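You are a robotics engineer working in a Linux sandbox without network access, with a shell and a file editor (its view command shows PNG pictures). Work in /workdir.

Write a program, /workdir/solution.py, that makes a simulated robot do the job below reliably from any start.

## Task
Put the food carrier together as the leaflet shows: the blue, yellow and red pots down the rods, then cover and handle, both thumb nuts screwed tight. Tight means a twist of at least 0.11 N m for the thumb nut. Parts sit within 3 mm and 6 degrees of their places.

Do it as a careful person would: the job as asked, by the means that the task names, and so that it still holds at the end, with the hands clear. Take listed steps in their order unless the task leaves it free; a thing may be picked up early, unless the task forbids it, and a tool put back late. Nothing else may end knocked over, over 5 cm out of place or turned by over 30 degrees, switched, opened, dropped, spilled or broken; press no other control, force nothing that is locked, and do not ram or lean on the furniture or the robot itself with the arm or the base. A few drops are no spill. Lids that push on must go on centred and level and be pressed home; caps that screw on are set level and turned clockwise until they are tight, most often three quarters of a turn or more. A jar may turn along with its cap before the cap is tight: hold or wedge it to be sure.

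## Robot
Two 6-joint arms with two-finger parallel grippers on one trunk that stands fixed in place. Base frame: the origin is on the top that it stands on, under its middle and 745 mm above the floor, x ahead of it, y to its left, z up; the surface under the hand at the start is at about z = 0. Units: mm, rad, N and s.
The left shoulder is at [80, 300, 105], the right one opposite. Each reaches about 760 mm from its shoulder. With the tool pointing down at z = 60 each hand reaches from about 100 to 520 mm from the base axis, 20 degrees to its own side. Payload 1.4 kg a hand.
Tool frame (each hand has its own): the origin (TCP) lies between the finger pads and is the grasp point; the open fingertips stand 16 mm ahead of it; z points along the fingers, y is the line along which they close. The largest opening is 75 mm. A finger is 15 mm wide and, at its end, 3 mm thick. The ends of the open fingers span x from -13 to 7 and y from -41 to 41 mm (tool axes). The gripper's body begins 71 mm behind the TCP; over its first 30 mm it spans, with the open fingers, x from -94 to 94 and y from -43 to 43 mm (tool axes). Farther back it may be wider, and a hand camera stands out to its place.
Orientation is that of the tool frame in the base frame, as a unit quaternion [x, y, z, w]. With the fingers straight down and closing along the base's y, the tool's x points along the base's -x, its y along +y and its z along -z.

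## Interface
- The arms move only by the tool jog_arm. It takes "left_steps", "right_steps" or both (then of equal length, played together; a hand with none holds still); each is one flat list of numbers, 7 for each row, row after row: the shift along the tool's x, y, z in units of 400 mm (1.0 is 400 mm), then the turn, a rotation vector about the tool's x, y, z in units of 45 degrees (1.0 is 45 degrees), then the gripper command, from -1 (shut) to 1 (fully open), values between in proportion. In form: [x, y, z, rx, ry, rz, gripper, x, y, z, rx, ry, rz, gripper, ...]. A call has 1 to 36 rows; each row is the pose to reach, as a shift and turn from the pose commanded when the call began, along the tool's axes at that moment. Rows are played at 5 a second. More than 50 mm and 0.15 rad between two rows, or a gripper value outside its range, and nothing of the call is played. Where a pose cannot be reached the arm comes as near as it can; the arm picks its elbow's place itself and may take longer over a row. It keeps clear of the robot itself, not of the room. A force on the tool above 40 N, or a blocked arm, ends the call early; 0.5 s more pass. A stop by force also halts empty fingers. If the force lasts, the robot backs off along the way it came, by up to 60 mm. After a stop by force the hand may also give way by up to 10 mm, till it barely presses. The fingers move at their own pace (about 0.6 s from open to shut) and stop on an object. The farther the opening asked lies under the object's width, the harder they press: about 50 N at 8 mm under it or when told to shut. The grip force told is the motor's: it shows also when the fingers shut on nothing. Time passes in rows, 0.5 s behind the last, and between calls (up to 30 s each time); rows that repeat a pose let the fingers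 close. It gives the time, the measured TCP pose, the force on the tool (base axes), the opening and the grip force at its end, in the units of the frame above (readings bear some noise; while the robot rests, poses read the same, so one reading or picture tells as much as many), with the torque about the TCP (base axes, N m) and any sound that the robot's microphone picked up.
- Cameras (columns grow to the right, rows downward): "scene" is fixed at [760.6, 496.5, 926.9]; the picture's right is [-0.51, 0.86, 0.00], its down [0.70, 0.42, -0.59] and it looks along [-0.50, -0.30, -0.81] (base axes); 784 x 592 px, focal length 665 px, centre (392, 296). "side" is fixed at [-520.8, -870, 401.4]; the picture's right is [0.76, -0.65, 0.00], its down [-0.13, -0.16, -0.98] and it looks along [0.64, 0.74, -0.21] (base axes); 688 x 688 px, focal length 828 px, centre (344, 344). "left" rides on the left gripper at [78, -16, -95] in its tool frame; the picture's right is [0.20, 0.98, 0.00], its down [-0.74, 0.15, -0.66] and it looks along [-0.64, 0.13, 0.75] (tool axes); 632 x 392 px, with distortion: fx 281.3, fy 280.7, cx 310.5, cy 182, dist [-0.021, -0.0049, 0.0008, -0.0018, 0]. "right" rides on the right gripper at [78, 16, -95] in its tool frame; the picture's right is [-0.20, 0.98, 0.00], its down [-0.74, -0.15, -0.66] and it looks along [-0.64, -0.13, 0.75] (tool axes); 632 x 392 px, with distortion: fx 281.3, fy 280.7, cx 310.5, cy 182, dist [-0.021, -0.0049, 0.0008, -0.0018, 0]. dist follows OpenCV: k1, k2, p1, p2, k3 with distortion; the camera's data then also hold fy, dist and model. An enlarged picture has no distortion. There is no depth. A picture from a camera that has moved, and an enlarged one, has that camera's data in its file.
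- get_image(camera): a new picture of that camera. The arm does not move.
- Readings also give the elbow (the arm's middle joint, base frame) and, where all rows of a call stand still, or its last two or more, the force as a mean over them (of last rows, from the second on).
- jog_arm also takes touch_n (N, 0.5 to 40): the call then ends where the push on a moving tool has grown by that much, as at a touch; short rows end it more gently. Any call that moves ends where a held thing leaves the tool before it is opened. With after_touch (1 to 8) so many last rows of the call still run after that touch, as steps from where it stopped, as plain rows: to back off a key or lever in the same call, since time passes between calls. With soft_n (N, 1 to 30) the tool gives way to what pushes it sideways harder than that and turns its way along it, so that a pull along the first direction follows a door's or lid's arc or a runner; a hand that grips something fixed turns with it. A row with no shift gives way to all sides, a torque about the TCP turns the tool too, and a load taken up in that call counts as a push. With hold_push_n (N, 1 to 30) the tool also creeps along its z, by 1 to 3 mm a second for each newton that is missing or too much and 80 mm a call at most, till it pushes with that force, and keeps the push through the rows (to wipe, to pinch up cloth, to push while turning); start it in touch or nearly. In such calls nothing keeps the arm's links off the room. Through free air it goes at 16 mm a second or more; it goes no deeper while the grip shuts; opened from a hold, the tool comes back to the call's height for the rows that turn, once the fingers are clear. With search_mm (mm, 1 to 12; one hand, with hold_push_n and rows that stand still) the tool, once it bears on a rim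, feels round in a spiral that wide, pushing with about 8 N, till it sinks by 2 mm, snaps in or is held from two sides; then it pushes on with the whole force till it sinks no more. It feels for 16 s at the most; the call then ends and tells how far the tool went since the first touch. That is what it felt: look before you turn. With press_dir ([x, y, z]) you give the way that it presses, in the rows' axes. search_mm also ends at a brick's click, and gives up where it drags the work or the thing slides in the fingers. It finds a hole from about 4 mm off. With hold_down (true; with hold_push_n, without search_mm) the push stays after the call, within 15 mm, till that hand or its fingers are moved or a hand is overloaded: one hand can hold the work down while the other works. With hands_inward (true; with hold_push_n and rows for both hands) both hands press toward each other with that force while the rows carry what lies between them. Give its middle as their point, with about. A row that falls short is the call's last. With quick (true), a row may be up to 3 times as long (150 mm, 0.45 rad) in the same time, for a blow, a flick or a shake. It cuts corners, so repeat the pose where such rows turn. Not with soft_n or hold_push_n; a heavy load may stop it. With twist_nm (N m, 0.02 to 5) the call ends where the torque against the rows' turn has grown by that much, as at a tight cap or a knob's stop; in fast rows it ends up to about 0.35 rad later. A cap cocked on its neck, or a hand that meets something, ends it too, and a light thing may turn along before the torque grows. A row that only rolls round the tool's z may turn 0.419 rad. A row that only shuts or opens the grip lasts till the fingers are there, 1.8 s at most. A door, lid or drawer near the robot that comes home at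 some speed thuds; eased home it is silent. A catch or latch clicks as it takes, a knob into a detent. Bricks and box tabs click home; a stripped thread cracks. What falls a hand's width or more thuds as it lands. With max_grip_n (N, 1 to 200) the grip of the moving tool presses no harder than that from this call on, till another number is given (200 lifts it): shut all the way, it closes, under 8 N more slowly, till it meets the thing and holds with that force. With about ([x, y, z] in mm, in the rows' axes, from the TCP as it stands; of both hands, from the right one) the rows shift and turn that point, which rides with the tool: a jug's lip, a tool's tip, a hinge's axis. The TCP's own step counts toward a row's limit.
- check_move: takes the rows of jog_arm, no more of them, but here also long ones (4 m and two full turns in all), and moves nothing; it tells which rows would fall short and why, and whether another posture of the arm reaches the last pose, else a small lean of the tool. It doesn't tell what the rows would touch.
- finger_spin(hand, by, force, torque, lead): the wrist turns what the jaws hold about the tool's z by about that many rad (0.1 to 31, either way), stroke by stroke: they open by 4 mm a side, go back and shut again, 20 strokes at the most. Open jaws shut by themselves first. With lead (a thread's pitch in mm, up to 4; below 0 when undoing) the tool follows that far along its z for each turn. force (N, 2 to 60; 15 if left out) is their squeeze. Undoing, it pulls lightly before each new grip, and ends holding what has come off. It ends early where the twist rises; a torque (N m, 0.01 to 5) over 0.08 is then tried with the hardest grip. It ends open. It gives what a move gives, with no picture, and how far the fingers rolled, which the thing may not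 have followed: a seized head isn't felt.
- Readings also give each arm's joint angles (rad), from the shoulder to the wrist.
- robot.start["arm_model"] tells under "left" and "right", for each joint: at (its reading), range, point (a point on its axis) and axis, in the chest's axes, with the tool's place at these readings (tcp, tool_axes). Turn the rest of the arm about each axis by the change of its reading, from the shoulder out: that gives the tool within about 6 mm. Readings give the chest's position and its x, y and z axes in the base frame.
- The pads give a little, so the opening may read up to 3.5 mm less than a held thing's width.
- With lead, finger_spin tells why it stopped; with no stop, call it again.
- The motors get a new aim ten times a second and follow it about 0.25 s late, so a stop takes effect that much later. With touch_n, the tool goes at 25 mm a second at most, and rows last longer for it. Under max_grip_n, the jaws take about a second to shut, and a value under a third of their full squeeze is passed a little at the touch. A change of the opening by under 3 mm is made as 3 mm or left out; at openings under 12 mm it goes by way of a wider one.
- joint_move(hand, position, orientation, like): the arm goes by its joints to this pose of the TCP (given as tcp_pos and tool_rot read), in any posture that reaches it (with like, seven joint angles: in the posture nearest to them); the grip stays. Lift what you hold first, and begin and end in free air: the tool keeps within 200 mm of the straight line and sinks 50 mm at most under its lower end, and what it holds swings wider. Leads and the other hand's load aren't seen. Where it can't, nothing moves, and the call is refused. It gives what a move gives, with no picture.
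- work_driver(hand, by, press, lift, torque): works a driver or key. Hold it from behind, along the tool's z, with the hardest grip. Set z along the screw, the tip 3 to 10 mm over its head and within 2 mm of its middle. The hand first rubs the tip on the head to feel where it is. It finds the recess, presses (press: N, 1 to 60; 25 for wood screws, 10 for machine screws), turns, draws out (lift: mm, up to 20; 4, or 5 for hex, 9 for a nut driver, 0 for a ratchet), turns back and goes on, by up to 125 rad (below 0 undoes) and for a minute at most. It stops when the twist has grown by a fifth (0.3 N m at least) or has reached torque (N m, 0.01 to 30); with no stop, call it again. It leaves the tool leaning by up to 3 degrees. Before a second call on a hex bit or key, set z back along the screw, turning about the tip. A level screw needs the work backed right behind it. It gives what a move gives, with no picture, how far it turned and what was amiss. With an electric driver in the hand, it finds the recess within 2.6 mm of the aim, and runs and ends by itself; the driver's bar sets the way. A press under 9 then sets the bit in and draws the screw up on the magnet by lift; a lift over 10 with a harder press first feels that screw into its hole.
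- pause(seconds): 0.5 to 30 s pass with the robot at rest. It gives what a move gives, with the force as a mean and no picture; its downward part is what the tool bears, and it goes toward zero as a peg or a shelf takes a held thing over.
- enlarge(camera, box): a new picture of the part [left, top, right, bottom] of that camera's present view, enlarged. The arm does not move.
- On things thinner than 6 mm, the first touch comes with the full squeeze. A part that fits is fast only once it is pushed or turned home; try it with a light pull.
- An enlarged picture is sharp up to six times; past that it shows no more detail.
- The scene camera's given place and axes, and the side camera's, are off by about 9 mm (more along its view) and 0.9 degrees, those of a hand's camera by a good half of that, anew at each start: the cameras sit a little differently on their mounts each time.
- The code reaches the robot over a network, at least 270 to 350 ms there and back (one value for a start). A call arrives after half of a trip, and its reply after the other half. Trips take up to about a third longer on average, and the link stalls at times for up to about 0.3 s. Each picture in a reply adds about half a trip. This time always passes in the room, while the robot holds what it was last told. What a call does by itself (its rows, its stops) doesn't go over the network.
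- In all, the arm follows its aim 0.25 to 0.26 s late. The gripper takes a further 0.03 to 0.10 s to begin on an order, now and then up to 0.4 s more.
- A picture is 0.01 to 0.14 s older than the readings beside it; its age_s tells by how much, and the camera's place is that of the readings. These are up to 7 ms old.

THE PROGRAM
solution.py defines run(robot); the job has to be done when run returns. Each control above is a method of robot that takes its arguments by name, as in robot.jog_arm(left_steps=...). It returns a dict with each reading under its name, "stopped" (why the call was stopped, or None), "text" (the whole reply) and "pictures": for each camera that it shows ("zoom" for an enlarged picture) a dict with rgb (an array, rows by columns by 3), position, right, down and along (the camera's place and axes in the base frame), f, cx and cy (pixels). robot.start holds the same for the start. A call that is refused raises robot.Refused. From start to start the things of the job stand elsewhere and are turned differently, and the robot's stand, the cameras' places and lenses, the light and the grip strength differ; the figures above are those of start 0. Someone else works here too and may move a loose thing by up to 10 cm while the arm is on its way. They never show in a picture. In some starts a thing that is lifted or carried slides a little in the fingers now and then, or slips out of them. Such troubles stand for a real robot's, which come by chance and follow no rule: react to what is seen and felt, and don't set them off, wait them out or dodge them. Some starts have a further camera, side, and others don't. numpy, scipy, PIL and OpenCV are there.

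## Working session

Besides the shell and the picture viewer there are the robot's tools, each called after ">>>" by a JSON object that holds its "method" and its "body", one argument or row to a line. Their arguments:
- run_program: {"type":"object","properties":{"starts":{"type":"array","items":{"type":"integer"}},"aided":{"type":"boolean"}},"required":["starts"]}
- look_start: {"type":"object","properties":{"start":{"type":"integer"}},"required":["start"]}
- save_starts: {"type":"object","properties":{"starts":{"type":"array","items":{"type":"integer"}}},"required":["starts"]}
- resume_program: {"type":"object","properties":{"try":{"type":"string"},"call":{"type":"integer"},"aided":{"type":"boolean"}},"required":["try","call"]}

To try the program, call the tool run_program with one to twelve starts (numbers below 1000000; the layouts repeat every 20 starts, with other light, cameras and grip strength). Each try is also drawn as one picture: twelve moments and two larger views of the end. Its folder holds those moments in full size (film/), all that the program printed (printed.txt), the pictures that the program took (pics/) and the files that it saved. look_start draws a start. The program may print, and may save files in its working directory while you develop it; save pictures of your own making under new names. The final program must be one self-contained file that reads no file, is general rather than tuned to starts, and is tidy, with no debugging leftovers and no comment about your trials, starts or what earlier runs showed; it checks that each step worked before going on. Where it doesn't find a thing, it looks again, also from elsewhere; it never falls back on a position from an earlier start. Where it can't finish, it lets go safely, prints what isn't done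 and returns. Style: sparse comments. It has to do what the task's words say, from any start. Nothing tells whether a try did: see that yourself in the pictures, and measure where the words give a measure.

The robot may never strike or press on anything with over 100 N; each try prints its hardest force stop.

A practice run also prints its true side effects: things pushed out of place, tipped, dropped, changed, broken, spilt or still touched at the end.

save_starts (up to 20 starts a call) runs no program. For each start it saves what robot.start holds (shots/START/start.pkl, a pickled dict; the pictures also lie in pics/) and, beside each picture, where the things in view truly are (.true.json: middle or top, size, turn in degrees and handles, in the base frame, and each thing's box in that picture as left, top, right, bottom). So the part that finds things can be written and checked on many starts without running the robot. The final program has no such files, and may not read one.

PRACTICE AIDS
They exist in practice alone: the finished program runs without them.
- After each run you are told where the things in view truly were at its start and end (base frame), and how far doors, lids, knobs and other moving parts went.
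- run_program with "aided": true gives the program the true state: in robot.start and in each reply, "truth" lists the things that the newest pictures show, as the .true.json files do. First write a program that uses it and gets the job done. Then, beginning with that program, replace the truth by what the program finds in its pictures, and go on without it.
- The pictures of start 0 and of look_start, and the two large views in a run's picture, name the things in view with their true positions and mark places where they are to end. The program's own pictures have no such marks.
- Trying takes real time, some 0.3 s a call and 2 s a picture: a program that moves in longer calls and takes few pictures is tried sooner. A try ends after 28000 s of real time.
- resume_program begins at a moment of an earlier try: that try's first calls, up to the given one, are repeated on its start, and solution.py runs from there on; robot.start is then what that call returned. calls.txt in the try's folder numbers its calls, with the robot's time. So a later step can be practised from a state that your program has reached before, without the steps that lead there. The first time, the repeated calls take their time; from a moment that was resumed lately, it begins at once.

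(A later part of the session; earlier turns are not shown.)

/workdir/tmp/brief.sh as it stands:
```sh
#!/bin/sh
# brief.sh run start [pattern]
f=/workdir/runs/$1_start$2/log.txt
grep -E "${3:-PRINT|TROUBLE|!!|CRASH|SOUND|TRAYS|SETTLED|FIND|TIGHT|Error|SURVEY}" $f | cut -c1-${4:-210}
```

>>> {"method": "run_program", "body": {
  "starts": [210,261,262,264,265,267,269,272,274,276,278,279],
  "aided": true
}}

```text
start 210: the program ran to its end; ended at 2228 s after 1862 calls; force stops 0; side effects: none; picture: runs/036_start210/film.png
truly, at the start (base frame, mm): carrier frame middle [390.0, 73.0, 76.0], turned -19.0 degrees; blue enamel pot middle [320.0, -133.0, 27.0], turned 0.0 degrees; yellow enamel pot middle [320.0, 537.0, 27.0], turned 0.0 degrees; red enamel pot middle [301.0, 380.0, 27.0], turned 13.0 degrees; enamel cover middle [320.0, -283.0, 20.0], turned 0.0 degrees; carrying handle middle [455.0, 462.0, 32.0], turned -90.0 degrees; thumb nut middle [452.0, -148.0, 13.0], turned -90.0 degrees; thumb nut middle [452.0, -228.0, 13.0], turned -90.0 degrees; cover tray middle [355.0, -208.0, 6.0], turned -90.0 degrees; pot tray middle [355.0, 462.0, 6.0], turned -90.0 degrees; food carrier leaflet middle [605.0, 127.0, 133.0], turned -90.0 degrees; pane tray middle [200.0, -203.0, -149.0], turned -90.0 degrees
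truly, at the end (base frame, mm): carrier frame middle [390.0, 73.0, 76.0], turned -19.0 degrees; blue enamel pot middle [390.0, 72.0, 28.0], turned -19.0 degrees; yellow enamel pot middle [391.0, 72.0, 68.0], turned -19.0 degrees; red enamel pot middle [391.0, 72.0, 108.0], turned -19.0 degrees; enamel cover middle [391.0, 73.0, 138.0], turned -19.0 degrees; carrying handle middle [201.0, 19.0, 27.0], turned 45.0 degrees; thumb nut middle [452.0, -148.0, 13.0], turned -90.0 degrees; thumb nut middle [452.0, -228.0, 13.0], turned -90.0 degrees; pot tray middle [355.0, 462.0, 6.0], turned -90.0 degrees; cover tray middle [355.0, -208.0, 6.0], turned -90.0 degrees; balcony door left sash middle [289.0, 741.0, 362.0], slid to 0.0 (shut 0.0, open 600.0); food carrier leaflet middle [605.0, 127.0, 133.0], turned -90.0 degrees
truly, parts that move: balcony door left sash slides from 0 (shut) to 600 (open) mm: 0 at the start, 0 to 0 on the way, 0 at the end

start 261: the program ran to its end; ended at 2019 s after 1825 calls; force stops 0; side effects: none; picture: runs/036_start261/film.png
truly, at the start (base frame, mm): carrier frame middle [389.0, 165.0, 76.0], turned -72.0 degrees; blue enamel pot middle [320.0, -83.0, 27.0], turned 0.0 degrees; yellow enamel pot middle [305.0, 605.0, 27.0], turned 2.0 degrees; red enamel pot middle [310.0, 455.0, 27.0], turned 2.0 degrees; enamel cover middle [320.0, -233.0, 20.0], turned 0.0 degrees; carrying handle middle [443.0, 535.0, 32.0], turned -88.0 degrees; thumb nut middle [452.0, -98.0, 13.0], turned -90.0 degrees; thumb nut middle [452.0, -178.0, 13.0], turned -90.0 degrees; cover tray middle [355.0, -158.0, 6.0], turned -90.0 degrees; food carrier leaflet middle [609.0, 262.0, 133.0], turned -91.0 degrees;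 pot tray middle [343.0, 532.0, 6.0], turned -88.0 degrees; linen tray middle [505.0, -153.0, -157.0], turned -90.0 degrees; airlock tray middle [505.0, 177.0, -277.0], turned -90.0 degrees
truly, at the end (base frame, mm): carrier frame middle [389.0, 165.0, 76.0], turned -72.0 degrees; blue enamel pot middle [390.0, 164.0, 28.0], turned -71.0 degrees; yellow enamel pot middle [390.0, 165.0, 68.0], turned -72.0 degrees; red enamel pot middle [389.0, 164.0, 108.0], turned -72.0 degrees; enamel cover middle [390.0, 165.0, 138.0], turned 108.0 degrees; carrying handle middle [217.0, 78.0, 27.0], turned -180.0 degrees; thumb nut middle [452.0, -98.0, 13.0], turned -90.0 degrees; thumb nut middle [452.0, -178.0, 13.0], turned -90.0 degrees; pot tray middle [343.0, 532.0, 6.0], turned -88.0 degrees; cover tray middle [355.0, -158.0, 6.0], turned -90.0 degrees; food carrier leaflet middle [609.0, 262.0, 133.0], turned -91.0 degrees; balcony door left sash middle [289.0, 791.0, 362.0], slid to 0.0 (shut 0.0, open 600.0)
truly, parts that move: balcony door left sash slides from 0 (shut) to 600 (open) mm: 0 at the start, 0 to 0 on the way, 0 at the end

start 262: the program ran to its end; ended at 1970 s after 1534 calls; force stops 0; side effects: none; picture: runs/036_start262/film.png
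truly, at the start (base frame, mm): carrier frame middle [389.0, 120.0, 76.0], turned -177.0 degrees; blue enamel pot middle [317.0, -117.0, 27.0], turned 1.0 degrees; yellow enamel pot middle [308.0, 553.0, 27.0], turned 2.0 degrees; red enamel pot middle [313.0, 403.0, 27.0], turned 2.0 degrees; enamel cover middle [319.0, -267.0, 20.0], turned 1.0 degrees; carrying handle middle [445.0, 482.0, 32.0], turned -88.0 degrees; thumb nut middle [449.0, -130.0, 13.0], turned -89.0 degrees; thumb nut middle [450.0, -210.0, 13.0], turned -89.0 degrees; cover tray middle [353.0, -192.0, 6.0], turned -89.0 degrees; pot tray middle [345.0, 479.0, 6.0], turned -88.0 degrees; grooved pillar middle [296.0, -313.0, -110.0], turned -90.0 degrees; food carrier leaflet middle [611.0, 113.0, 133.0], turned -90.0 degrees; grooved pillar middle [232.0, -313.0, -110.0], turned -90.0 degrees; linen tray middle [505.0, -203.0, -157.0], turned -90.0 degrees; pane tray middle [200.0, -203.0, -149.0], turned -90.0 degrees
truly, at the end (base frame, mm): carrier frame middle [389.0, 120.0, 76.0], turned -177.0 degrees; blue enamel pot middle [389.0, 119.0, 28.0], turned 3.0 degrees; yellow enamel pot middle [390.0, 119.0, 68.0], turned 3.0 degrees; red enamel pot middle [390.0, 120.0, 108.0], turned 3.0 degrees; enamel cover middle [390.0, 120.0, 138.0], turned 3.0 degrees; carrying handle middle [217.0, 43.0, 27.0], turned 180.0 degrees; thumb nut middle [449.0, -130.0, 13.0], turned -89.0 degrees; thumb nut middle [450.0, -210.0, 13.0], turned -89.0 degrees; pot tray middle [345.0, 479.0, 6.0], turned -88.0 degrees; cover tray middle [353.0, -192.0, 6.0], turned -89.0 degrees; grooved pillar middle [296.0, -313.0, -110.0], turned -90.0 degrees; grooved pillar middle [232.0, -313.0, -110.0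], turned -90.0 degrees; balcony door left sash middle [289.0, 741.0, 362.0], slid to 0.0 (shut 0.0, open 600.0); food carrier leaflet middle [611.0, 113.0, 133.0], turned -90.0 degrees
truly, parts that move: balcony door left sash slides from 0 (shut) to 600 (open) mm: 0 at the start, 0 to 0 on the way, 0 at the end

start 264: the program ran to its end; ended at 2137 s after 1853 calls; force stops 0; side effects: none; picture: runs/036_start264/film.png
truly, at the start (base frame, mm): carrier frame middle [394.0, 165.0, 76.0], turned -116.0 degrees; blue enamel pot middle [318.0, -89.0, 27.0], turned -1.0 degrees; yellow enamel pot middle [320.0, 587.0, 27.0], turned 0.0 degrees; red enamel pot middle [320.0, 437.0, 27.0], turned 0.0 degrees; enamel cover middle [317.0, -239.0, 20.0], turned -1.0 degrees; carrying handle middle [455.0, 512.0, 32.0], turned -90.0 degrees; thumb nut middle [450.0, -105.0, 13.0], turned -91.0 degrees; thumb nut middle [449.0, -185.0, 13.0], turned -91.0 degrees; cover tray middle [353.0, -164.0, 6.0], turned -91.0 degrees; pot tray middle [355.0, 512.0, 6.0], turned -90.0 degrees; grooved pillar middle [296.0, -263.0, -110.0], turned -90.0 degrees; grooved pillar middle [232.0, -263.0, -110.0], turned -90.0 degrees; folded teal t-shirt middle [506.0, -148.0, -127.0], turned -89.0 degrees; folded teal t-shirt middle [505.0, -156.0, -148.0], turned -91.0 degrees; grooved pillar middle [168.0, -263.0, -110.0], turned -90.0 degrees; linen tray middle [505.0, -153.0, -157.0], turned -90.0 degrees
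truly, at the end (base frame, mm): carrier frame middle [394.0, 165.0, 76.0], turned -116.0 degrees; blue enamel pot middle [394.0, 164.0, 28.0], turned 64.0 degrees; yellow enamel pot middle [394.0, 165.0, 68.0], turned -116.0 degrees; red enamel pot middle [395.0, 165.0, 108.0], turned 64.0 degrees; enamel cover middle [394.0, 165.0, 138.0], turned 64.0 degrees; carrying handle middle [216.0, 55.0, 27.0], turned 165.0 degrees; thumb nut middle [450.0, -105.0, 13.0], turned -91.0 degrees; thumb nut middle [449.0, -185.0, 13.0], turned -91.0 degrees; pot tray middle [355.0, 512.0, 6.0], turned -90.0 degrees; cover tray middle [353.0, -164.0, 6.0], turned -91.0 degrees; grooved pillar middle [296.0, -263.0, -110.0], turned -90.0 degrees; grooved pillar middle [232.0, -263.0, -110.0], turned -90.0 degrees; grooved pillar middle [168.0, -263.0, -110.0], turned -90.0 degrees; food carrier leaflet middle [607.0, 172.0, 133.0], turned -89.0 degrees; grooved pillar middle [104.0, -263.0, -110.0], turned -90.0 degrees; balcony door left sash middle [289.0, 791.0, 362.0], slid to 0.0 (shut 0.0, open 600.0)
truly, parts that move: balcony door left sash slides from 0 (shut) to 600 (open) mm: 0 at the start, 0 to 0 on the way, 0 at the end

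start 265: the program ran to its end; ended at 2128 s after 1718 calls; force stops 0; side effects: none; picture: runs/036_start265/film.png
truly, at the start (base frame, mm): carrier frame middle [385.0, 116.0, 76.0], turned 9.0 degrees; blue enamel pot middle [320.0, -133.0, 27.0], turned 0.0 degrees; yellow enamel pot middle [310.0, 545.0, 27.0], turned -2.0 degrees; red enamel pot middle [279.0, 397.0, 27.0], turned -173.0 degrees; enamel cover middle [320.0, -283.0, 20.0], turned 0.0 degrees; carrying handle middle [442.0, 465.0, 32.0], turned -92.0 degrees; thumb nut middle [452.0, -148.0, 13.0], turned -90.0 degrees; thumb nut middle [452.0, -228.0, 13.0], turned -90.0 degrees; cover tray middle [355.0, -208.0, 6.0], turned -90.0 degrees; pot tray middle [342.0, 469.0, 6.0], turned -92.0 degrees; grooved pillar middle [296.0, -313.0, -110.0], turned -90.0 degrees; food carrier leaflet middle [605.0, 127.0, 133.0], turned -90.0 degrees; grooved pillar middle [232.0, -313.0, -110.0], turned -90.0 degrees; folded teal t-shirt middle [505.0, -206.0, -148.0], turned -91.0 degrees; linen tray middle [505.0, -203.0, -157.0], turned -90.0 degrees; grooved pillar middle [168.0, -313.0, -110.0], turned -90.0 degrees
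truly, at the end (base frame, mm): carrier frame middle [385.0, 116.0, 76.0], turned 10.0 degrees; blue enamel pot middle [385.0, 115.0, 28.0], turned 9.0 degrees; yellow enamel pot middle [384.0, 116.0, 68.0], turned 9.0 degrees; red enamel pot middle [386.0, 116.0, 108.0], turned -171.0 degrees; enamel cover middle [385.0, 117.0, 138.0], turned 9.0 degrees; carrying handle middle [215.0, 21.0, 27.0], turned -180.0 degrees; thumb nut middle [452.0, -148.0, 13.0], turned -90.0 degrees; thumb nut middle [452.0, -228.0, 13.0], turned -90.0 degrees; pot tray middle [342.0, 469.0, 6.0], turned -92.0 degrees; cover tray middle [355.0, -208.0, 6.0], turned -90.0 degrees; grooved pillar middle [296.0, -313.0, -110.0], turned -90.0 degrees; grooved pillar middle [232.0, -313.0, -110.0], turned -90.0 degrees; grooved pillar middle [168.0, -313.0, -110.0], turned -90.0 degrees; balcony door left sash middle [289.0, 741.0, 362.0], slid to 0.0 (shut 0.0, open 600.0); grooved pillar middle [104.0, -313.0, -110.0], turned -90.0 degrees; food carrier leaflet middle [605.0, 127.0, 133.0], turned -90.0 degrees
truly, parts that move: balcony door left sash slides from 0 (shut) to 600 (open) mm: 0 at the start, 0 to 0 on the way, 0 at the end

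start 267: the program ran to its end; ended at 2098 s after 1846 calls; force stops 0; side effects: tiffin yoke is still touched; picture: runs/036_start267/film.png
truly, at the start (base frame, mm): carrier frame middle [376.0, 119.0, 76.0], turned -85.0 degrees; blue enamel pot middle [320.0, -133.0, 27.0], turned 0.0 degrees; yellow enamel pot middle [307.0, 571.0, 27.0], turned -1.0 degrees; red enamel pot middle [263.0, 413.0, 27.0], turned 171.0 degrees; enamel cover middle [320.0, -283.0, 20.0], turned 0.0 degrees; carrying handle middle [442.0, 495.0, 32.0], turned -91.0 degrees; thumb nut middle [452.0, -148.0, 13.0], turned -90.0 degrees; thumb nut middle [452.0, -228.0, 13.0], turned -90.0 degrees; cover tray middle [355.0, -208.0, 6.0], turned -90.0 degrees; pot tray middle [342.0, 496.0, 6.0], turned -91.0 degrees; grooved pillar middle [296.0, -313.0, -110.0], turned -90.0 degrees; food carrier leaflet middle [609.0, 135.0, 133.0], turned -90.0 degrees; red glass pane middle [260.0, -218.0, -113.0], turned -90.0 degrees; grooved pillar middle [232.0, -313.0, -110.0], turned -90.0 degrees; folded teal t-shirt middle [506.0, -198.0, -127.0], turned -89.0 degrees; folded teal t-shirt middle [505.0, -206.0, -148.0], turned -91.0 degrees
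truly, at the end (base frame, mm): carrier frame middle [376.0, 119.0, 76.0], turned -85.0 degrees; blue enamel pot middle [377.0, 120.0, 28.0], turned 95.0 degrees; yellow enamel pot middle [377.0, 120.0, 68.0], turned -85.0 degrees; red enamel pot middle [376.0, 119.0, 108.0], turned 94.0 degrees; enamel cover middle [376.0, 118.0, 138.0], turned 95.0 degrees; carrying handle middle [268.0, 352.0, 237.0], turned -165.0 degrees; thumb nut middle [452.0, -148.0, 13.0], turned -90.0 degrees; thumb nut middle [452.0, -228.0, 13.0], turned -90.0 degrees; cover tray middle [355.0, -208.0, 6.0], turned -90.0 degrees; grooved pillar middle [296.0, -313.0, -110.0], turned -90.0 degrees; grooved pillar middle [232.0, -313.0, -110.0], turned -90.0 degrees; pot tray middle [342.0, 496.0, 6.0], turned -91.0 degrees; grooved pillar middle [168.0, -313.0, -110.0], turned -90.0 degrees; red glass pane middle [260.0, -218.0, -113.0], turned -90.0 degrees; pane tray middle [200.0, -203.0, -149.0], turned -90.0 degrees; folded teal t-shirt middle [506.0, -198.0, -127.0], turned -89.0 degrees
truly, parts that move: balcony door left sash slides from 0 (shut) to 600 (open) mm: 0 at the start, 0 to 0 on the way, 0 at the end

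start 269: the program ran to its end; ended at 2158 s after 1896 calls; force stops 0; side effects: none; picture: runs/036_start269/film.png
truly, at the start (base frame, mm): carrier frame middle [391.0, 64.0, 76.0], turned 125.0 degrees; blue enamel pot middle [320.0, -183.0, 27.0], turned 0.0 degrees; yellow enamel pot middle [320.0, 487.0, 27.0], turned 0.0 degrees; red enamel pot middle [305.0, 322.0, 27.0], turned 166.0 degrees; enamel cover middle [320.0, -333.0, 20.0], turned 0.0 degrees; carrying handle middle [455.0, 412.0, 32.0], turned -90.0 degrees; thumb nut middle [452.0, -198.0, 13.0], turned -90.0 degrees; thumb nut middle [452.0, -278.0, 13.0], turned -90.0 degrees; cover tray middle [355.0, -258.0, 6.0], turned -90.0 degrees; pot tray middle [355.0, 412.0, 6.0], turned -90.0 degrees; grooved pillar middle [296.0, -363.0, -110.0], turned -90.0 degrees; red glass pane middle [260.0, -268.0, -113.0], turned -90.0 degrees; folded teal t-shirt middle [506.0, -248.0, -127.0], turned -89.0 degrees; folded teal t-shirt middle [505.0, -256.0, -148.0], turned -91.0 degrees; grooved pillar middle [232.0, -363.0, -110.0], turned -90.0 degrees; food carrier leaflet middle [605.0, 77.0, 133.0], turned -90.0 degrees
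truly, at the end (base frame, mm): carrier frame middle [391.0, 64.0, 76.0], turned 125.0 degrees; blue enamel pot middle [392.0, 64.0, 28.0], turned -55.0 degrees; yellow enamel pot middle [392.0, 64.0, 68.0], turned -55.0 degrees; red enamel pot middle [392.0, 65.0, 108.0], turned 125.0 degrees; enamel cover middle [391.0, 64.0, 146.0], turned 125.0 degrees; carrying handle middle [255.0, 79.0, 27.0], turned 60.0 degrees; thumb nut middle [452.0, -198.0, 13.0], turned -90.0 degrees; thumb nut middle [452.0, -278.0, 13.0], turned -90.0 degrees; cover tray middle [355.0, -258.0, 6.0], turned -90.0 degrees; pot tray middle [355.0, 412.0, 6.0], turned -90.0 degrees; grooved pillar middle [296.0, -363.0, -110.0], turned -90.0 degrees; grooved pillar middle [232.0, -363.0, -110.0], turned -90.0 degrees; red glass pane middle [260.0, -268.0, -113.0], turned -90.0 degrees; grooved pillar middle [168.0, -363.0, -110.0], turned -90.0 degrees; green glass pane middle [140.0, -268.0, -113.0], turned -90.0 degrees; grooved pillar middle [104.0, -363.0, -110.0], turned -90.0 degrees
truly, parts that move: balcony door left sash slides from 0 (shut) to 600 (open) mm: 0 at the start, 0 to 0 on the way, 0 at the end

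start 272: the program ran to its end; ended at 498 s after 290 calls; force stops 0; side effects: none; picture: runs/036_start272/film.png
truly, at the start (base frame, mm): carrier frame middle [377.0, 164.0, 76.0], turned -96.0 degrees; blue enamel pot middle [320.0, -133.0, 27.0], turned 0.0 degrees; yellow enamel pot middle [320.0, 537.0, 27.0], turned 0.0 degrees; red enamel pot middle [320.0, 387.0, 27.0], turned 0.0 degrees; enamel cover middle [320.0, -283.0, 20.0], turned 0.0 degrees; carrying handle middle [455.0, 462.0, 32.0], turned -90.0 degrees; thumb nut middle [452.0, -148.0, 13.0], turned -90.0 degrees; thumb nut middle [452.0, -228.0, 13.0], turned -90.0 degrees; cover tray middle [355.0, -208.0, 6.0], turned -90.0 degrees; pot tray middle [355.0, 462.0, 6.0], turned -90.0 degrees; food carrier leaflet middle [607.0, 132.0, 133.0], turned -90.0 degrees; pane tray middle [200.0, -203.0, -149.0], turned -90.0 degrees
truly, at the end (base frame, mm): carrier frame middle [377.0, 165.0, 76.0], turned -95.0 degrees; blue enamel pot middle [377.0, 164.0, 28.0], turned 84.0 degrees; yellow enamel pot middle [377.0, 165.0, 68.0], turned -96.0 degrees; red enamel pot middle [377.0, 164.0, 108.0], turned -96.0 degrees; enamel cover middle [376.0, 164.0, 138.0], turned 84.0 degrees; carrying handle middle [262.0, 26.0, 27.0], turned -150.0 degrees; thumb nut middle [452.0, -148.0, 13.0], turned -90.0 degrees; thumb nut middle [452.0, -228.0, 13.0], turned -90.0 degrees; cover tray middle [355.0, -208.0, 6.0], turned -90.0 degrees; pot tray middle [355.0, 462.0, 6.0], turned -90.0 degrees; pane tray middle [200.0, -203.0, -149.0], turned -90.0 degrees; balcony door left sash middle [289.0, 741.0, 362.0], slid to 0.0 (shut 0.0, open 600.0); food carrier leaflet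 middle [607.0, 132.0, 133.0], turned -90.0 degrees
truly, parts that move: balcony door left sash slides from 0 (shut) to 600 (open) mm: 0 at the start, 0 to 0 on the way, 0 at the end

start 274: the program ran to its end; ended at 2032 s after 1566 calls; force stops 0; side effects: none; picture: runs/036_start274/film.png
truly, at the start (base frame, mm): carrier frame middle [392.0, 142.0, 76.0], turned -97.0 degrees; blue enamel pot middle [320.0, -133.0, 27.0], turned 0.0 degrees; yellow enamel pot middle [300.0, 543.0, 27.0], turned -1.0 degrees; red enamel pot middle [260.0, 382.0, 27.0], turned -88.0 degrees; enamel cover middle [320.0, -283.0, 20.0], turned 0.0 degrees; carrying handle middle [434.0, 466.0, 32.0], turned -91.0 degrees; thumb nut middle [452.0, -148.0, 13.0], turned -90.0 degrees; thumb nut middle [452.0, -228.0, 13.0], turned -90.0 degrees; cover tray middle [355.0, -208.0, 6.0], turned -90.0 degrees; pot tray middle [334.0, 467.0, 6.0], turned -91.0 degrees; grooved pillar middle [296.0, -313.0, -110.0], turned -90.0 degrees; food carrier leaflet middle [605.0, 127.0, 133.0], turned -90.0 degrees; grooved pillar middle [232.0, -313.0, -110.0], turned -90.0 degrees; linen tray middle [505.0, -203.0, -157.0], turned -90.0 degrees; pane tray middle [200.0, -203.0, -149.0], turned -90.0 degrees
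truly, at the end (base frame, mm): carrier frame middle [392.0, 142.0, 76.0], turned -97.0 degrees; blue enamel pot middle [393.0, 141.0, 28.0], turned -97.0 degrees; yellow enamel pot middle [391.0, 142.0, 68.0], turned -97.0 degrees; red enamel pot middle [392.0, 142.0, 108.0], turned -97.0 degrees; enamel cover middle [392.0, 142.0, 138.0], turned 83.0 degrees; carrying handle middle [226.0, 18.0, 27.0], turned -180.0 degrees; thumb nut middle [452.0, -148.0, 13.0], turned -90.0 degrees; thumb nut middle [452.0, -228.0, 13.0], turned -90.0 degrees; pot tray middle [334.0, 467.0, 6.0], turned -91.0 degrees; cover tray middle [355.0, -208.0, 6.0], turned -90.0 degrees; grooved pillar middle [296.0, -313.0, -110.0], turned -90.0 degrees; grooved pillar middle [232.0, -313.0, -110.0], turned -90.0 degrees; balcony door left sash middle [289.0, 741.0, 362.0], slid to 0.0 (shut 0.0, open 600.0); food carrier leaflet middle [605.0, 127.0, 133.0], turned -90.0 degrees
truly, parts that move: balcony door left sash slides from 0 (shut) to 600 (open) mm: 0 at the start, 0 to 0 on the way, 0 at the end

start 276: the program ran to its end; ended at 2208 s after 1749 calls; force stops 0; side effects: none; picture: runs/036_start276/film.png
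truly, at the start (base frame, mm): carrier frame middle [387.0, 164.0, 76.0], turned -74.0 degrees; blue enamel pot middle [320.0, -133.0, 27.0], turned 0.0 degrees; yellow enamel pot middle [320.0, 537.0, 27.0], turned 0.0 degrees; red enamel pot middle [320.0, 387.0, 27.0], turned 0.0 degrees; enamel cover middle [320.0, -283.0, 20.0], turned 0.0 degrees; carrying handle middle [455.0, 462.0, 32.0], turned -90.0 degrees; thumb nut middle [452.0, -148.0, 13.0], turned -90.0 degrees; thumb nut middle [452.0, -228.0, 13.0], turned -90.0 degrees; cover tray middle [355.0, -208.0, 6.0], turned -90.0 degrees; pot tray middle [355.0, 462.0, 6.0], turned -90.0 degrees; grooved pillar middle [296.0, -313.0, -110.0], turned -90.0 degrees; food carrier leaflet middle [607.0, 121.0, 133.0], turned -89.0 degrees; folded teal t-shirt middle [506.0, -198.0, -127.0], turned -89.0 degrees; folded teal t-shirt middle [505.0, -206.0, -148.0], turned -91.0 degrees; linen tray middle [505.0, -203.0, -157.0], turned -90.0 degrees; pane tray middle [200.0, -203.0, -149.0], turned -90.0 degrees
truly, at the end (base frame, mm): carrier frame middle [387.0, 164.0, 76.0], turned -74.0 degrees; blue enamel pot middle [387.0, 163.0, 28.0], turned -74.0 degrees; yellow enamel pot middle [387.0, 165.0, 68.0], turned -74.0 degrees; red enamel pot middle [387.0, 163.0, 108.0], turned -74.0 degrees; enamel cover middle [387.0, 164.0, 138.0], turned -74.0 degrees; carrying handle middle [266.0, 38.0, 27.0], turned 180.0 degrees; thumb nut middle [452.0, -148.0, 13.0], turned -90.0 degrees; thumb nut middle [452.0, -228.0, 13.0], turned -90.0 degrees; pot tray middle [355.0, 462.0, 6.0], turned -90.0 degrees; cover tray middle [355.0, -208.0, 6.0], turned -90.0 degrees; grooved pillar middle [296.0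, -313.0, -110.0], turned -90.0 degrees; balcony door left sash middle [289.0, 741.0, 362.0], slid to 0.0 (shut 0.0, open 600.0); food carrier leaflet middle [607.0, 121.0, 133.0], turned -89.0 degrees; pane tray middle [200.0, -203.0, -149.0], turned -90.0 degrees
truly, parts that move: balcony door left sash slides from 0 (shut) to 600 (open) mm: 0 at the start, 0 to 0 on the way, 0 at the end; brown carton back bottom flap turns from 90 (shut) to 0 (open) degrees: 0 at the start, 0 to 0 on the way, 0 at the end; brown carton front bottom flap turns from 90 (shut) to 0 (open) degrees: 0 at the start, 0 to 0 on the way, 0 at the end; brown carton left bottom flap turns from 90 (shut) to 0 (open) degrees: 0 at the start, 0 to 0 on the way, 0 at the end

start 278: the program ran to its end; ended at 2088 s after 1856 calls; force stops 0; side effects: tiffin yoke is still touched; picture: runs/036_start278/film.png
truly, at the start (base frame, mm): carrier frame middle [376.0, 121.0, 76.0], turned -73.0 degrees; blue enamel pot middle [317.0, -146.0, 27.0], turned 0.0 degrees; yellow enamel pot middle [320.0, 537.0, 27.0], turned 0.0 degrees; red enamel pot middle [320.0, 387.0, 27.0], turned 0.0 degrees; enamel cover middle [317.0, -296.0, 20.0], turned 0.0 degrees; carrying handle middle [455.0, 462.0, 32.0], turned -90.0 degrees; thumb nut middle [449.0, -161.0, 13.0], turned -90.0 degrees; thumb nut middle [449.0, -241.0, 13.0], turned -90.0 degrees; cover tray middle [352.0, -221.0, 6.0], turned -90.0 degrees; pot tray middle [355.0, 462.0, 6.0], turned -90.0 degrees; grooved pillar middle [296.0, -313.0, -110.0], turned -90.0 degrees; food carrier leaflet middle [605.0, 127.0, 133.0], turned -90.0 degrees; grooved pillar middle [232.0, -313.0, -110.0], turned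 -90.0 degrees; folded teal t-shirt middle [506.0, -198.0, -127.0], turned -89.0 degrees; folded teal t-shirt middle [505.0, -206.0, -148.0], turned -91.0 degrees; linen tray middle [505.0, -203.0, -157.0], turned -90.0 degrees
truly, at the end (base frame, mm): carrier frame middle [376.0, 121.0, 76.0], turned -73.0 degrees; blue enamel pot middle [375.0, 120.0, 28.0], turned -73.0 degrees; yellow enamel pot middle [377.0, 119.0, 68.0], turned -73.0 degrees; red enamel pot middle [377.0, 120.0, 108.0], turned -73.0 degrees; enamel cover middle [377.0, 122.0, 138.0], turned 107.0 degrees; carrying handle middle [278.0, 353.0, 237.0], turned -166.0 degrees; thumb nut middle [449.0, -161.0, 13.0], turned -90.0 degrees; thumb nut middle [449.0, -241.0, 13.0], turned -90.0 degrees; pot tray middle [355.0, 462.0, 6.0], turned -90.0 degrees; cover tray middle [352.0, -221.0, 6.0], turned -90.0 degrees; grooved pillar middle [296.0, -313.0, -110.0], turned -90.0 degrees; grooved pillar middle [232.0, -313.0, -110.0], turned -90.0 degrees; grooved pillar middle [168.0, -313.0, -110.0], turned -90.0 degrees; balcony door left sash middle [289.0, 741.0, 362.0], slid to 0.0 (shut 0.0, open 600.0); grooved pillar middle [104.0, -313.0, -110.0], turned -90.0 degrees; food carrier leaflet middle [605.0, 127.0, 133.0], turned -90.0 degrees
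truly, parts that move: balcony door left sash slides from 0 (shut) to 600 (open) mm: 0 at the start, 0 to 0 on the way, 0 at the end

start 279: the program ran to its end; ended at 2286 s after 1889 calls; force stops 0; side effects: none; picture: runs/036_start279/film.png
truly, at the start (base frame, mm): carrier frame middle [378.0, 155.0, 76.0], turned 74.0 degrees; blue enamel pot middle [320.0, -133.0, 27.0], turned 0.0 degrees; yellow enamel pot middle [320.0, 537.0, 27.0], turned 0.0 degrees; red enamel pot middle [320.0, 387.0, 27.0], turned 0.0 degrees; enamel cover middle [320.0, -283.0, 20.0], turned 0.0 degrees; carrying handle middle [455.0, 462.0, 32.0], turned -90.0 degrees; thumb nut middle [452.0, -148.0, 13.0], turned -90.0 degrees; thumb nut middle [452.0, -228.0, 13.0], turned -90.0 degrees; cover tray middle [355.0, -208.0, 6.0], turned -90.0 degrees; pot tray middle [355.0, 462.0, 6.0], turned -90.0 degrees; grooved pillar middle [296.0, -313.0, -110.0], turned -90.0 degrees; food carrier leaflet middle [609.0, 125.0, 133.0], turned -89.0 degrees; grooved pillar middle [232.0, -313.0, -110.0], turned -90.0 degrees; folded teal t-shirt middle [505.0, -206.0, -148.0], turned -91.0 degrees; linen tray middle [505.0, -203.0, -157.0], turned -90.0 degrees; grooved pillar middle [168.0, -313.0, -110.0], turned -90.0 degrees
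truly, at the end (base frame, mm): carrier frame middle [378.0, 155.0, 76.0], turned 74.0 degrees; blue enamel pot middle [379.0, 156.0, 28.0], turned 74.0 degrees; yellow enamel pot middle [379.0, 155.0, 68.0], turned -107.0 degrees; red enamel pot middle [380.0, 155.0, 108.0], turned -106.0 degrees; enamel cover middle [378.0, 155.0, 138.0], turned 73.0 degrees; carrying handle middle [226.0, 18.0, 27.0], turned -180.0 degrees; thumb nut middle [452.0, -148.0, 13.0], turned -90.0 degrees; thumb nut middle [452.0, -228.0, 13.0], turned -90.0 degrees; pot tray middle [355.0, 462.0, 6.0], turned -90.0 degrees; cover tray middle [355.0, -208.0, 6.0], turned -90.0 degrees; grooved pillar middle [296.0, -313.0, -110.0], turned -90.0 degrees; grooved pillar middle [232.0, -313.0, -110.0], turned -90.0 degrees; grooved pillar middle [168.0, -313.0, -110.0], turned -90.0 degrees; balcony door left sash middle [289.0, 741.0, 362.0], slid to 0.0 (shut 0.0, open 600.0); food carrier leaflet middle [609.0, 125.0, 133.0], turned -89.0 degrees
truly, parts that move: balcony door left sash slides from 0 (shut) to 600 (open) mm: 0 at the start, 0 to 0 on the way, 0 at the end
```

```bash
cd /workdir; tmp/brief.sh 036 272 "PRINT|TROUBLE|CRASH|SABO|STEP|TAKE|RELEASE|STAYED|UNMOUNT|Error" 170; echo; tmp/brief.sh 036 210 "PRINT|TROUBLE|CRASH|SABO|STEP|STAYED|UNMOUNT|Error" 170 | head -30; echo;  tmp/brief.sh 036 269 "PRINT|TROUBLE|CRASH|SABO|STAYED|UNMOUNT|Error|SETTLED" 170 | head -30
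```

```text
   38 c20 STEP blue pot (316.6 -138.9 5.0 yaw -0.1 tilt 0.0) [-1, 0] -1 right pitch 45 0.3s
   47 c24 STEP blue pot (317.7 -136.2 4.8 yaw -0.1 tilt 0.0) [-1, 0] -1 right pitch 45 0.2s
   47 c24 TAKE blue pot right (317.7 -136.2 4.8 yaw -0.1 tilt 0.0) TRUE [320.0, -133.0, 27.0] yaw 0.0 tilt 0 err [-2.3 -3.2 -0.7]
  122 c78 RELEASE blue pot (1.0 -0.6 8.2 yaw 0.1 tilt 0.6)
  128 c82 STEP yellow pot (318.9 534.1 4.9 yaw -0.0 tilt 0.0) [-1, 0] -1 left pitch 30 0.2s
  142 c86 STEP yellow pot (317.1 534.3 5.4 yaw 0.1 tilt 0.0) [-1, 0] -1 left pitch 30 0.2s
  142 c86 TAKE yellow pot left (317.1 534.3 5.4 yaw 0.1 tilt 0.0) TRUE [320.0, 537.0, 27.0] yaw 0.0 tilt 0 err [-2.9 -2.7 -0.1]
  198 c120 RELEASE yellow pot (0.1 -1.4 47.1 yaw -0.0 tilt 0.4)
  203 c124 STEP red pot (318.8 385.0 5.0 yaw -0.0 tilt 0.0) [-1, 0] -1 left pitch 30 0.1s
  216 c128 STEP red pot (319.1 385.8 4.4 yaw 0.0 tilt 0.0) [-1, 0] -1 left pitch 30 0.1s
  216 c128 TAKE red pot left (319.1 385.8 4.4 yaw 0.0 tilt 0.0) TRUE [320.0, 387.0, 27.0] yaw 0.0 tilt 0 err [-0.9 -1.2 -1.1]
  280 c167 RELEASE red pot (-0.4 -1.1 86.9 yaw -0.0 tilt 0.3)
  284 c171 STEP cover (318.8 -284.4 4.8 yaw -0.1 tilt 0.0) [-1, 0] 0 right pitch 10 0.5s
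  296 c175 STEP cover (318.2 -284.8 5.3 yaw -0.1 tilt 0.1) [-1, 0] 0 right pitch 10 0.4s
  296 c175 TAKE cover right (318.2 -284.8 5.3 yaw -0.1 tilt 0.1) TRUE [320.0, -283.0, 20.0] yaw 0.0 tilt 0 err [-1.8 -1.9 -0.2]
  314 c184 STEP cover (260.0 20.0 0.0 yaw 0.0 tilt 0.0) [-1] -1 left pitch 25 0.4s
  326 c188 RELEASE cover (260.5 20.4 0.7 yaw -0.2 tilt 0.3)
  329 c189 STEP cover (260.0 20.0 0.0 yaw 0.0 tilt 0.0) [-1, 0] -1 left pitch 25 0.4s
  340 c193 STEP cover (259.5 19.9 0.4 yaw 0.3 tilt 0.0) [-1, 0] -1 left pitch 25 0.3s
  340 c193 TAKE cover left (259.5 19.9 0.4 yaw 0.3 tilt 0.0) TRUE [262.0, 22.0, 15.0] yaw 0.0 tilt 0 err [-2.5 -2.  -0.1]
  417 c249 RELEASE cover (-0.1 -0.1 123.8 yaw 179.9 tilt 0.3)
  420 c253 STEP handle (454.5 460.9 5.1 yaw 90.1 tilt 0.1) [-1, 0, 1] -1 left pitch -5 0.2s
  432 c257 STEP handle (454.3 460.9 5.1 yaw 90.1 tilt 0.0) [-1, 0, 1] -1 left pitch -5 0.2s
  432 c257 TAKE handle left (454.3 460.9 5.1 yaw 90.1 tilt 0.0) TRUE [455.0, 462.0, 32.0] yaw -90.0 tilt 0 err [-0.7 -1.1  0.1]
  450 c266 SABOTAGE swing 13
  450 c267 PRINT handle: the left arm cannot reach
  450 c267 TROUBLE at travel < thread < thread < mount < repeated
  453 c268 SABOTAGE swing 13
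  453 c269 PRINT handle: the left arm cannot reach
  453 c269 TROUBLE at travel < thread < thread < mount < repeated
  455 c270 SABOTAGE swing 13
  455 c271 PRINT handle: the left arm cannot reach
  455 c271 TROUBLE at travel < thread < thread < mount < repeated
  457 c272 SABOTAGE swing 13
  457 c273 PRINT handle: the left arm cannot reach
  457 c273 TROUBLE at travel < thread < thread < mount < repeated
  460 c274 SABOTAGE swing 13
  460 c275 PRINT handle: the left arm cannot reach
  460 c275 TROUBLE at travel < thread < thread < mount < repeated
  462 c276 SABOTAGE swing 13
  462 c277 PRINT handle: the left arm cannot reach
  462 c277 TROUBLE at travel < thread < thread < mount < repeated
  464 c278 SABOTAGE swing 13
  464 c279 PRINT handle: the left arm cannot reach
  464 c279 TROUBLE at travel < thread < thread < mount < repeated
  467 c280 SABOTAGE swing 13
  467 c281 PRINT handle: the left arm cannot reach
  467 c281 TROUBLE at travel < thread < thread < mount < repeated
  469 c282 SABOTAGE swing 13
  469 c283 PRINT handle: the left arm cannot reach
  469 c283 TROUBLE at travel < thread < thread < mount < repeated
  472 c284 PRINT Not done: the handle is not in its place. Not on the rods: handle, first thumb nut, second thumb nut. The nuts may not be tight.
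  472 c284 STEP handle (260.0 20.0 0.0 yaw 30.0 tilt 0.0) [-1] -1 left pitch -0 0.3s
  487 c288 RELEASE handle (261.4 20.3 0.7 yaw 30.0 tilt 0.6)

   30 c17 STEP blue pot (321.2 -133.9 5.0 yaw 0.2 tilt 0.0) [-1, 0] -1 left pitch 25 0.3s
   36 c20 STEP blue pot (320.2 -134.3 4.9 yaw 0.1 tilt 0.1) [-1, 0] -1 left pitch 25 0.1s
  119 c79 STEP yellow pot (318.6 538.9 5.2 yaw 0.3 tilt 0.0) [-1, 0] -1 left pitch 25 0.2s
  132 c83 STEP yellow pot (317.7 538.5 5.2 yaw 0.3 tilt 0.0) [-1, 0] -1 left pitch 25 0.2s
  201 c129 STEP red pot (298.0 378.5 5.2 yaw 13.6 tilt 0.0) [-1, 0] -1 left pitch 25 0.1s
  213 c133 STEP red pot (298.2 378.5 5.2 yaw 13.6 tilt 0.0) [-1, 0] -1 left pitch 25 0.1s
  272 c171 STEP cover (320.6 -285.6 5.1 yaw 0.2 tilt 0.0) [-1, 0] -1 right pitch 40 0.2s
  283 c175 STEP cover (321.0 -284.1 5.5 yaw 0.1 tilt 0.0) [-1, 0] -1 right pitch 40 0.1s
  343 c213 STEP handle (453.3 462.4 5.2 yaw 90.2 tilt 0.0) [-1, 0, 1] -1 left pitch 25 0.2s
  355 c217 STEP handle (453.2 462.3 5.2 yaw 90.1 tilt 0.0) [-1, 0, 1] -1 left pitch 25 0.2s
  376 c227 SABOTAGE swing -13
  573 c402 PRINT handle: it does not go over the rods
  573 c402 TROUBLE at thread < thread < mount < repeated
  577 c403 SABOTAGE swing -13
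  773 c579 PRINT handle: it does not go over the rods
  773 c579 TROUBLE at thread < thread < mount < repeated
  776 c580 SABOTAGE swing -13
  973 c756 PRINT handle: it does not go over the rods
  973 c756 TROUBLE at thread < thread < mount < repeated
  977 c757 SABOTAGE swing -13
 1178 c937 PRINT handle: it does not go over the rods
 1178 c937 TROUBLE at thread < thread < mount < repeated
 1182 c938 SABOTAGE swing -13
 1377 c1114 PRINT handle: it does not go over the rods
 1377 c1114 TROUBLE at thread < thread < mount < repeated
 1381 c1115 SABOTAGE swing -13
 1574 c1291 PRINT handle: it does not go over the rods
 1574 c1291 TROUBLE at thread < thread < mount < repeated
 1578 c1292 SABOTAGE swing -13
 1779 c1476 PRINT handle: it does not go over the rods

  119 c79 SETTLED blue pot True frame (384.9 64.6 0.0 yaw 126.0 tilt 0.1) TRUE [392.0, 63.0, 28.0] yaw -55.0 tilt 0 err [-7.1  1.6 -0.5]
  197 c127 SETTLED yellow pot True frame (385.7 65.3 -0.1 yaw 126.3 tilt 0.2) TRUE [392.0, 63.0, 68.0] yaw -55.0 tilt 0 err [-6.5  2.2 -0.6]
  285 c189 SETTLED red pot True frame (386.6 64.9 -0.1 yaw 126.2 tilt 0.2) TRUE [391.0, 63.0, 108.0] yaw 126.0 tilt 0 err [-4.7  1.7 -0.6]
  357 c235 SETTLED cover True frame (387.4 65.5 -0.2 yaw 125.9 tilt 0.2) TRUE [391.0, 64.0, 138.0] yaw 125.0 tilt 0 err [-3.9  1.3 -0.1]
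  390 c249 SABOTAGE swing 9
  582 c432 PRINT handle: it does not go over the rods
  582 c432 TROUBLE at thread < thread < mount < repeated
  586 c433 SABOTAGE swing 9
  764 c609 PRINT handle: it does not go over the rods
  764 c609 TROUBLE at thread < thread < mount < repeated
  768 c610 SABOTAGE swing 9
  950 c794 PRINT handle: it does not go over the rods
  950 c794 TROUBLE at thread < thread < mount < repeated
  954 c795 SABOTAGE swing 9
 1134 c975 PRINT handle: it does not go over the rods
 1134 c975 TROUBLE at thread < thread < mount < repeated
 1137 c976 SABOTAGE swing 9
 1324 c1164 PRINT handle: it does not go over the rods
 1324 c1164 TROUBLE at thread < thread < mount < repeated
 1328 c1165 SABOTAGE swing 9
 1510 c1349 PRINT handle: it does not go over the rods
 1510 c1349 TROUBLE at thread < thread < mount < repeated
 1514 c1350 SABOTAGE swing 9
 1709 c1530 PRINT handle: it does not go over the rods
 1709 c1530 TROUBLE at thread < thread < mount < repeated
 1713 c1531 SABOTAGE swing 9
 1917 c1707 PRINT handle: it does not go over the rods
 1917 c1707 TROUBLE at thread < thread < mount < repeated
 1922 c1708 SABOTAGE swing 9
 2123 c1888 PRINT handle: it does not go over the rods
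```

```bash
cd /workdir; for s in 267 278; do tail -n 8 runs/036_start$s/log.txt | cut -c1-200; grep -E "STEP handle|held" runs/036_start$s/log.txt | tail -3| cut -c1-200; echo; done; grep -n "see cover" runs/036_start269/log.txt | awk 'NR%25==0' | cut -c1-170 | tail -30; ls runs/036_start267 | grep -v '^o' 
```

```text
 2082 c1843   see handle right #3359 q 0.77 s 1.7 sh 0.80 d [-0.2  0.2  0.5] 0.2 (361.2 122.6 153.7 yaw -103.2 tilt 1.3)
 2082 c1843   see cover right #3360 q 0.76 s 0.8 sh 0.84 lug 0.79/46 d [ 0.3  0.1 -0.2] 0.0 (371.7 121.0 123.6 yaw -85.2 tilt 0.2)
 2082 c1843   see red pot right #3361 q 0.78 s 0.2 sh 0.31 lug 0.73/29 d [0. 0. 0.] 0.0 (372.1 121.2 86.7 yaw 94.4 tilt 0.2)
 2082 c1843   see frame right #3362 q 0.76 s 0.8 sh 0.26 d [ 0.   0.  -0.1] 0.1 (371.9 121.0 -0.2 yaw 95.0 tilt 0.3)
 2082 c1843 PRINT handle: it does not go over the rods
 2082 c1843 TROUBLE at thread < thread < mount < repeated
 2085 c1844 CHECKPOINT rec1844
 2085 c1844 PRINT Not done: the handle is not in its place. Not on the rods: handle, first thumb nut, second thumb nut. The nuts may not be tight.
  404 c243 STEP handle (439.7 499.6 5.1 yaw 89.7 tilt 0.0) [-1, 0, 1] -1 left pitch 35 0.2s
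  416 c247 STEP handle (439.4 499.4 5.2 yaw 89.5 tilt 0.0) [-1, 0, 1] -1 left pitch 35 0.1s
  440 c259 held 17.0 [-0.7 -0.7  0.2] [0.2 0.3 0. ]

 2073 c1853   see handle right #3999 q 0.78 s 1.6 sh 0.79 d [-0.2 -0.2  0.5] 0.4 (370.2 121.7 153.2 yaw -90.3 tilt 0.4)
 2073 c1853   see cover right #4000 q 0.73 s 0.6 sh 0.81 lug 0.71/38 d [ 0.2  0.2 -0.2] 0.1 (381.7 124.1 123.2 yaw -72.7 tilt 0.0)
 2073 c1853   see red pot right #4001 q 0.77 s 0.7 sh 0.43 lug 0.72/34 d [0.1 0.  0. ] 0.1 (381.3 122.1 86.3 yaw 107.5 tilt 0.2)
 2073 c1853   see frame right #4002 q 0.78 s 0.3 sh 0.26 d [-0.1 -0.1  0.1] 0.1 (380.6 123.2 0.0 yaw 107.3 tilt 0.1)
 2073 c1853 PRINT handle: it does not go over the rods
 2073 c1853 TROUBLE at thread < thread < mount < repeated
 2076 c1854 CHECKPOINT rec1854
 2076 c1854 PRINT Not done: the handle is not in its place. Not on the rods: handle, first thumb nut, second thumb nut. The nuts may not be tight.
  354 c214 STEP handle (458.8 464.2 5.1 yaw 90.2 tilt 0.0) [-1, 0, 1] -1 left pitch 35 0.2s
  365 c218 STEP handle (458.9 464.2 5.3 yaw 90.1 tilt 0.0) [-1, 0, 1] -1 left pitch 35 0.2s
  388 c229 held 16.8 [-1.2 -0.6 -0.1] [ 1.3 -0.5  0.1]

353:  347 c229   see cover left #263 q 0.72 s 1.1 sh 0.85 lug 0.70/49 d [ 0.7 -0.2 -0.3] 0.1 (386.8 65.0 141.5 yaw -54.1 tilt 0.1)
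465:  430 c282   see cover left #363 q 0.71 s 0.8 sh 0.46 lug 0.75/23 d [-0.1  0.1  0.1] 0.1 (386.9 65.4 123.6 yaw -54.3 tilt 0.2)
557:  461 c315   see cover scene #454 q 0.80 s 0.9 sh 0.39 lug 0.78/27 d [ 0.8  1.2 -1.4] 0.1 (387.0 65.3 123.6 yaw -54.3 tilt 0.2)
649:  494 c348   see cover right #546 q 0.78 s 1.4 sh 0.95 lug 0.73/46 d [ 0.5  0.5 -0.2] 0.1 (387.0 65.3 123.6 yaw -54.3 tilt 0.2)
743:  531 c382   see cover left #638 q 0.68 s 3.9 sh 0.42 lug 0.71/22 d [0.9 0.7 0.2] 0.2 (387.0 65.3 123.6 yaw -54.3 tilt 0.2)
836:  566 c415   see cover scene #729 q 0.79 s 0.8 sh 0.37 lug 0.76/27 d [-0.1  0.2  0.1] 0.1 (386.9 65.4 123.6 yaw -54.2 tilt 0.2)
936:  610 c453   see cover right #823 q 0.71 s 1.3 sh 0.96 lug 0.70/47 d [ 0.4  0.4 -0.4] 0.1 (387.0 65.2 123.6 yaw -54.3 tilt 0.2)
1028:  644 c487   see cover left #915 q 0.70 s 0.7 sh 0.40 lug 0.71/20 d [-0.1 -0.1 -0. ] 0.1 (387.0 65.1 123.6 yaw -54.3 tilt 0.2)
1119:  673 c520   see cover scene #1006 q 0.80 s 1.1 sh 0.46 lug 0.76/27 d [ 0.4  0.8 -0.8] 0.1 (387.0 65.1 123.5 yaw -54.3 tilt 0.2)
1212:  707 c553   see cover right #1098 q 0.72 s 0.4 sh 0.95 lug 0.73/46 d [ 0.1  0.2 -0.1] 0.1 (386.9 65.1 123.5 yaw -54.2 tilt 0.2)
1304:  743 c587   see cover left #1190 q 0.70 s 2.0 sh 0.37 lug 0.66/19 d [-0.  -0.3 -0.6] 0.2 (386.8 65.2 123.5 yaw -54.2 tilt 0.2)
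1405:  792 c628   see cover left #1286 q 0.70 s 1.0 sh 0.38 lug 0.67/19 d [-0.1 -0.2  0.1] 0.1 (386.9 65.1 123.5 yaw -54.3 tilt 0.2)
1508:  834 c678   see cover right #1388 q 0.79 s 0.9 sh 0.95 lug 0.81/45 d [ 0.  -0.1 -0.1] 0.1 (387.0 65.2 123.5 yaw -54.4 tilt 0.2)
1620:  890 c734   see cover right #1500 q 0.76 s 0.7 sh 0.95 lug 0.78/45 d [ 0.2  0.1 -0.1] 0.1 (387.0 64.9 123.5 yaw -54.5 tilt 0.2)
1731:  946 c788   see cover left #1611 q 0.70 s 1.4 sh 0.28 lug 0.67/20 d [-0.1 -0.2  0.3] 0.2 (386.9 65.3 123.5 yaw -54.5 tilt 0.2)
1844: 1008 c845   see cover left #1719 q 0.72 s 1.2 sh 0.26 lug 0.67/18 d [0.4 0.1 0. ] 0.1 (386.8 65.2 123.5 yaw -54.5 tilt 0.2)
1951: 1057 c898   see cover scene #1826 q 0.78 s 0.6 sh 0.26 lug 0.74/26 d [-0.9 -1.1  1.3] 0.1 (387.0 65.2 123.5 yaw -54.7 tilt 0.2)
2057: 1110 c949   see cover left #1932 q 0.63 s 0.9 sh 0.33 lug 0.68/19 d [ 0.1 -0.1  0. ] 0.2 (387.0 65.1 123.4 yaw -54.7 tilt 0.2)
2172: 1165 c1000   see cover right #2042 q 0.77 s 0.9 sh 0.95 lug 0.74/46 d [ 0.2  0.1 -0.2] 0.0 (387.1 65.0 123.4 yaw -54.4 tilt 0.2)
2269: 1198 c1036   see cover right #2139 q 0.76 s 1.5 sh 0.95 lug 0.72/47 d [ 0.3  0.1 -0.2] 0.0 (387.1 64.8 123.4 yaw -54.4 tilt 0.2)
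2373: 1237 c1075   see cover scene #2243 q 0.80 s 1.2 sh 0.35 lug 0.77/27 d [-0.7 -0.3  0.4] 0.2 (387.2 65.0 123.4 yaw -54.6 tilt 0.2)
2473: 1273 c1112   see cover right #2343 q 0.71 s 1.3 sh 0.95 lug 0.72/47 d [ 0.3  0.1 -0.2] 0.0 (387.2 64.7 123.4 yaw -54.5 tilt 0.2)
2570: 1308 c1148   see cover right #2440 q 0.76 s 1.4 sh 0.96 lug 0.74/47 d [ 0.2 -0.  -0.2] 0.0 (387.2 64.7 123.4 yaw -54.6 tilt 0.2)
2672: 1358 c1191   see cover left #2537 q 0.61 s 1.3 sh 0.38 lug 0.62/18 d [ 0.1 -0.   0.2] 0.2 (387.3 64.6 123.4 yaw -54.5 tilt 0.2)
2760: 1391 c1227   see cover left #2625 q 0.65 s 0.7 sh 0.31 lug 0.63/19 d [-0.   0.   0.1] 0.1 (387.4 64.6 123.4 yaw -54.5 tilt 0.2)
2845: 1421 c1261   see cover right #2710 q 0.81 s 2.1 sh 0.95 lug 0.81/46 d [ 0.4 -0.1 -0.3] 0.0 (387.4 64.5 123.4 yaw -54.6 tilt 0.2)
2939: 1462 c1300   see cover scene #2804 q 0.79 s 1.0 sh 0.29 lug 0.78/25 d [ 1.3  1.9 -2.3] 0.1 (387.5 64.6 123.4 yaw -54.6 tilt 0.2)
3029: 1499 c1337   see cover right #2894 q 0.75 s 1.1 sh 0.95 lug 0.79/46 d [ 0.3  0.2 -0.2] 0.1 (387.6 64.6 123.4 yaw -54.6 tilt 0.2)
3142: 1554 c1388   see cover left #3002 q 0.73 s 0.9 sh 0.27 lug 0.65/19 d [ 0.  -0.1 -0.1] 0.1 (387.6 64.6 123.4 yaw -54.6 tilt 0.2)
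calls.txt
cp_blue.pkl
cp_cover.pkl
cp_rec1136.pkl
cp_rec1313.pkl
cp_rec1482.pkl
cp_rec1667.pkl
cp_rec1844.pkl
cp_rec436.pkl
cp_rec613.pkl
cp_rec786.pkl
cp_rec959.pkl
cp_red.pkl
cp_yellow.pkl
film
film.png
log.txt
pics
printed.txt
solution.py
```

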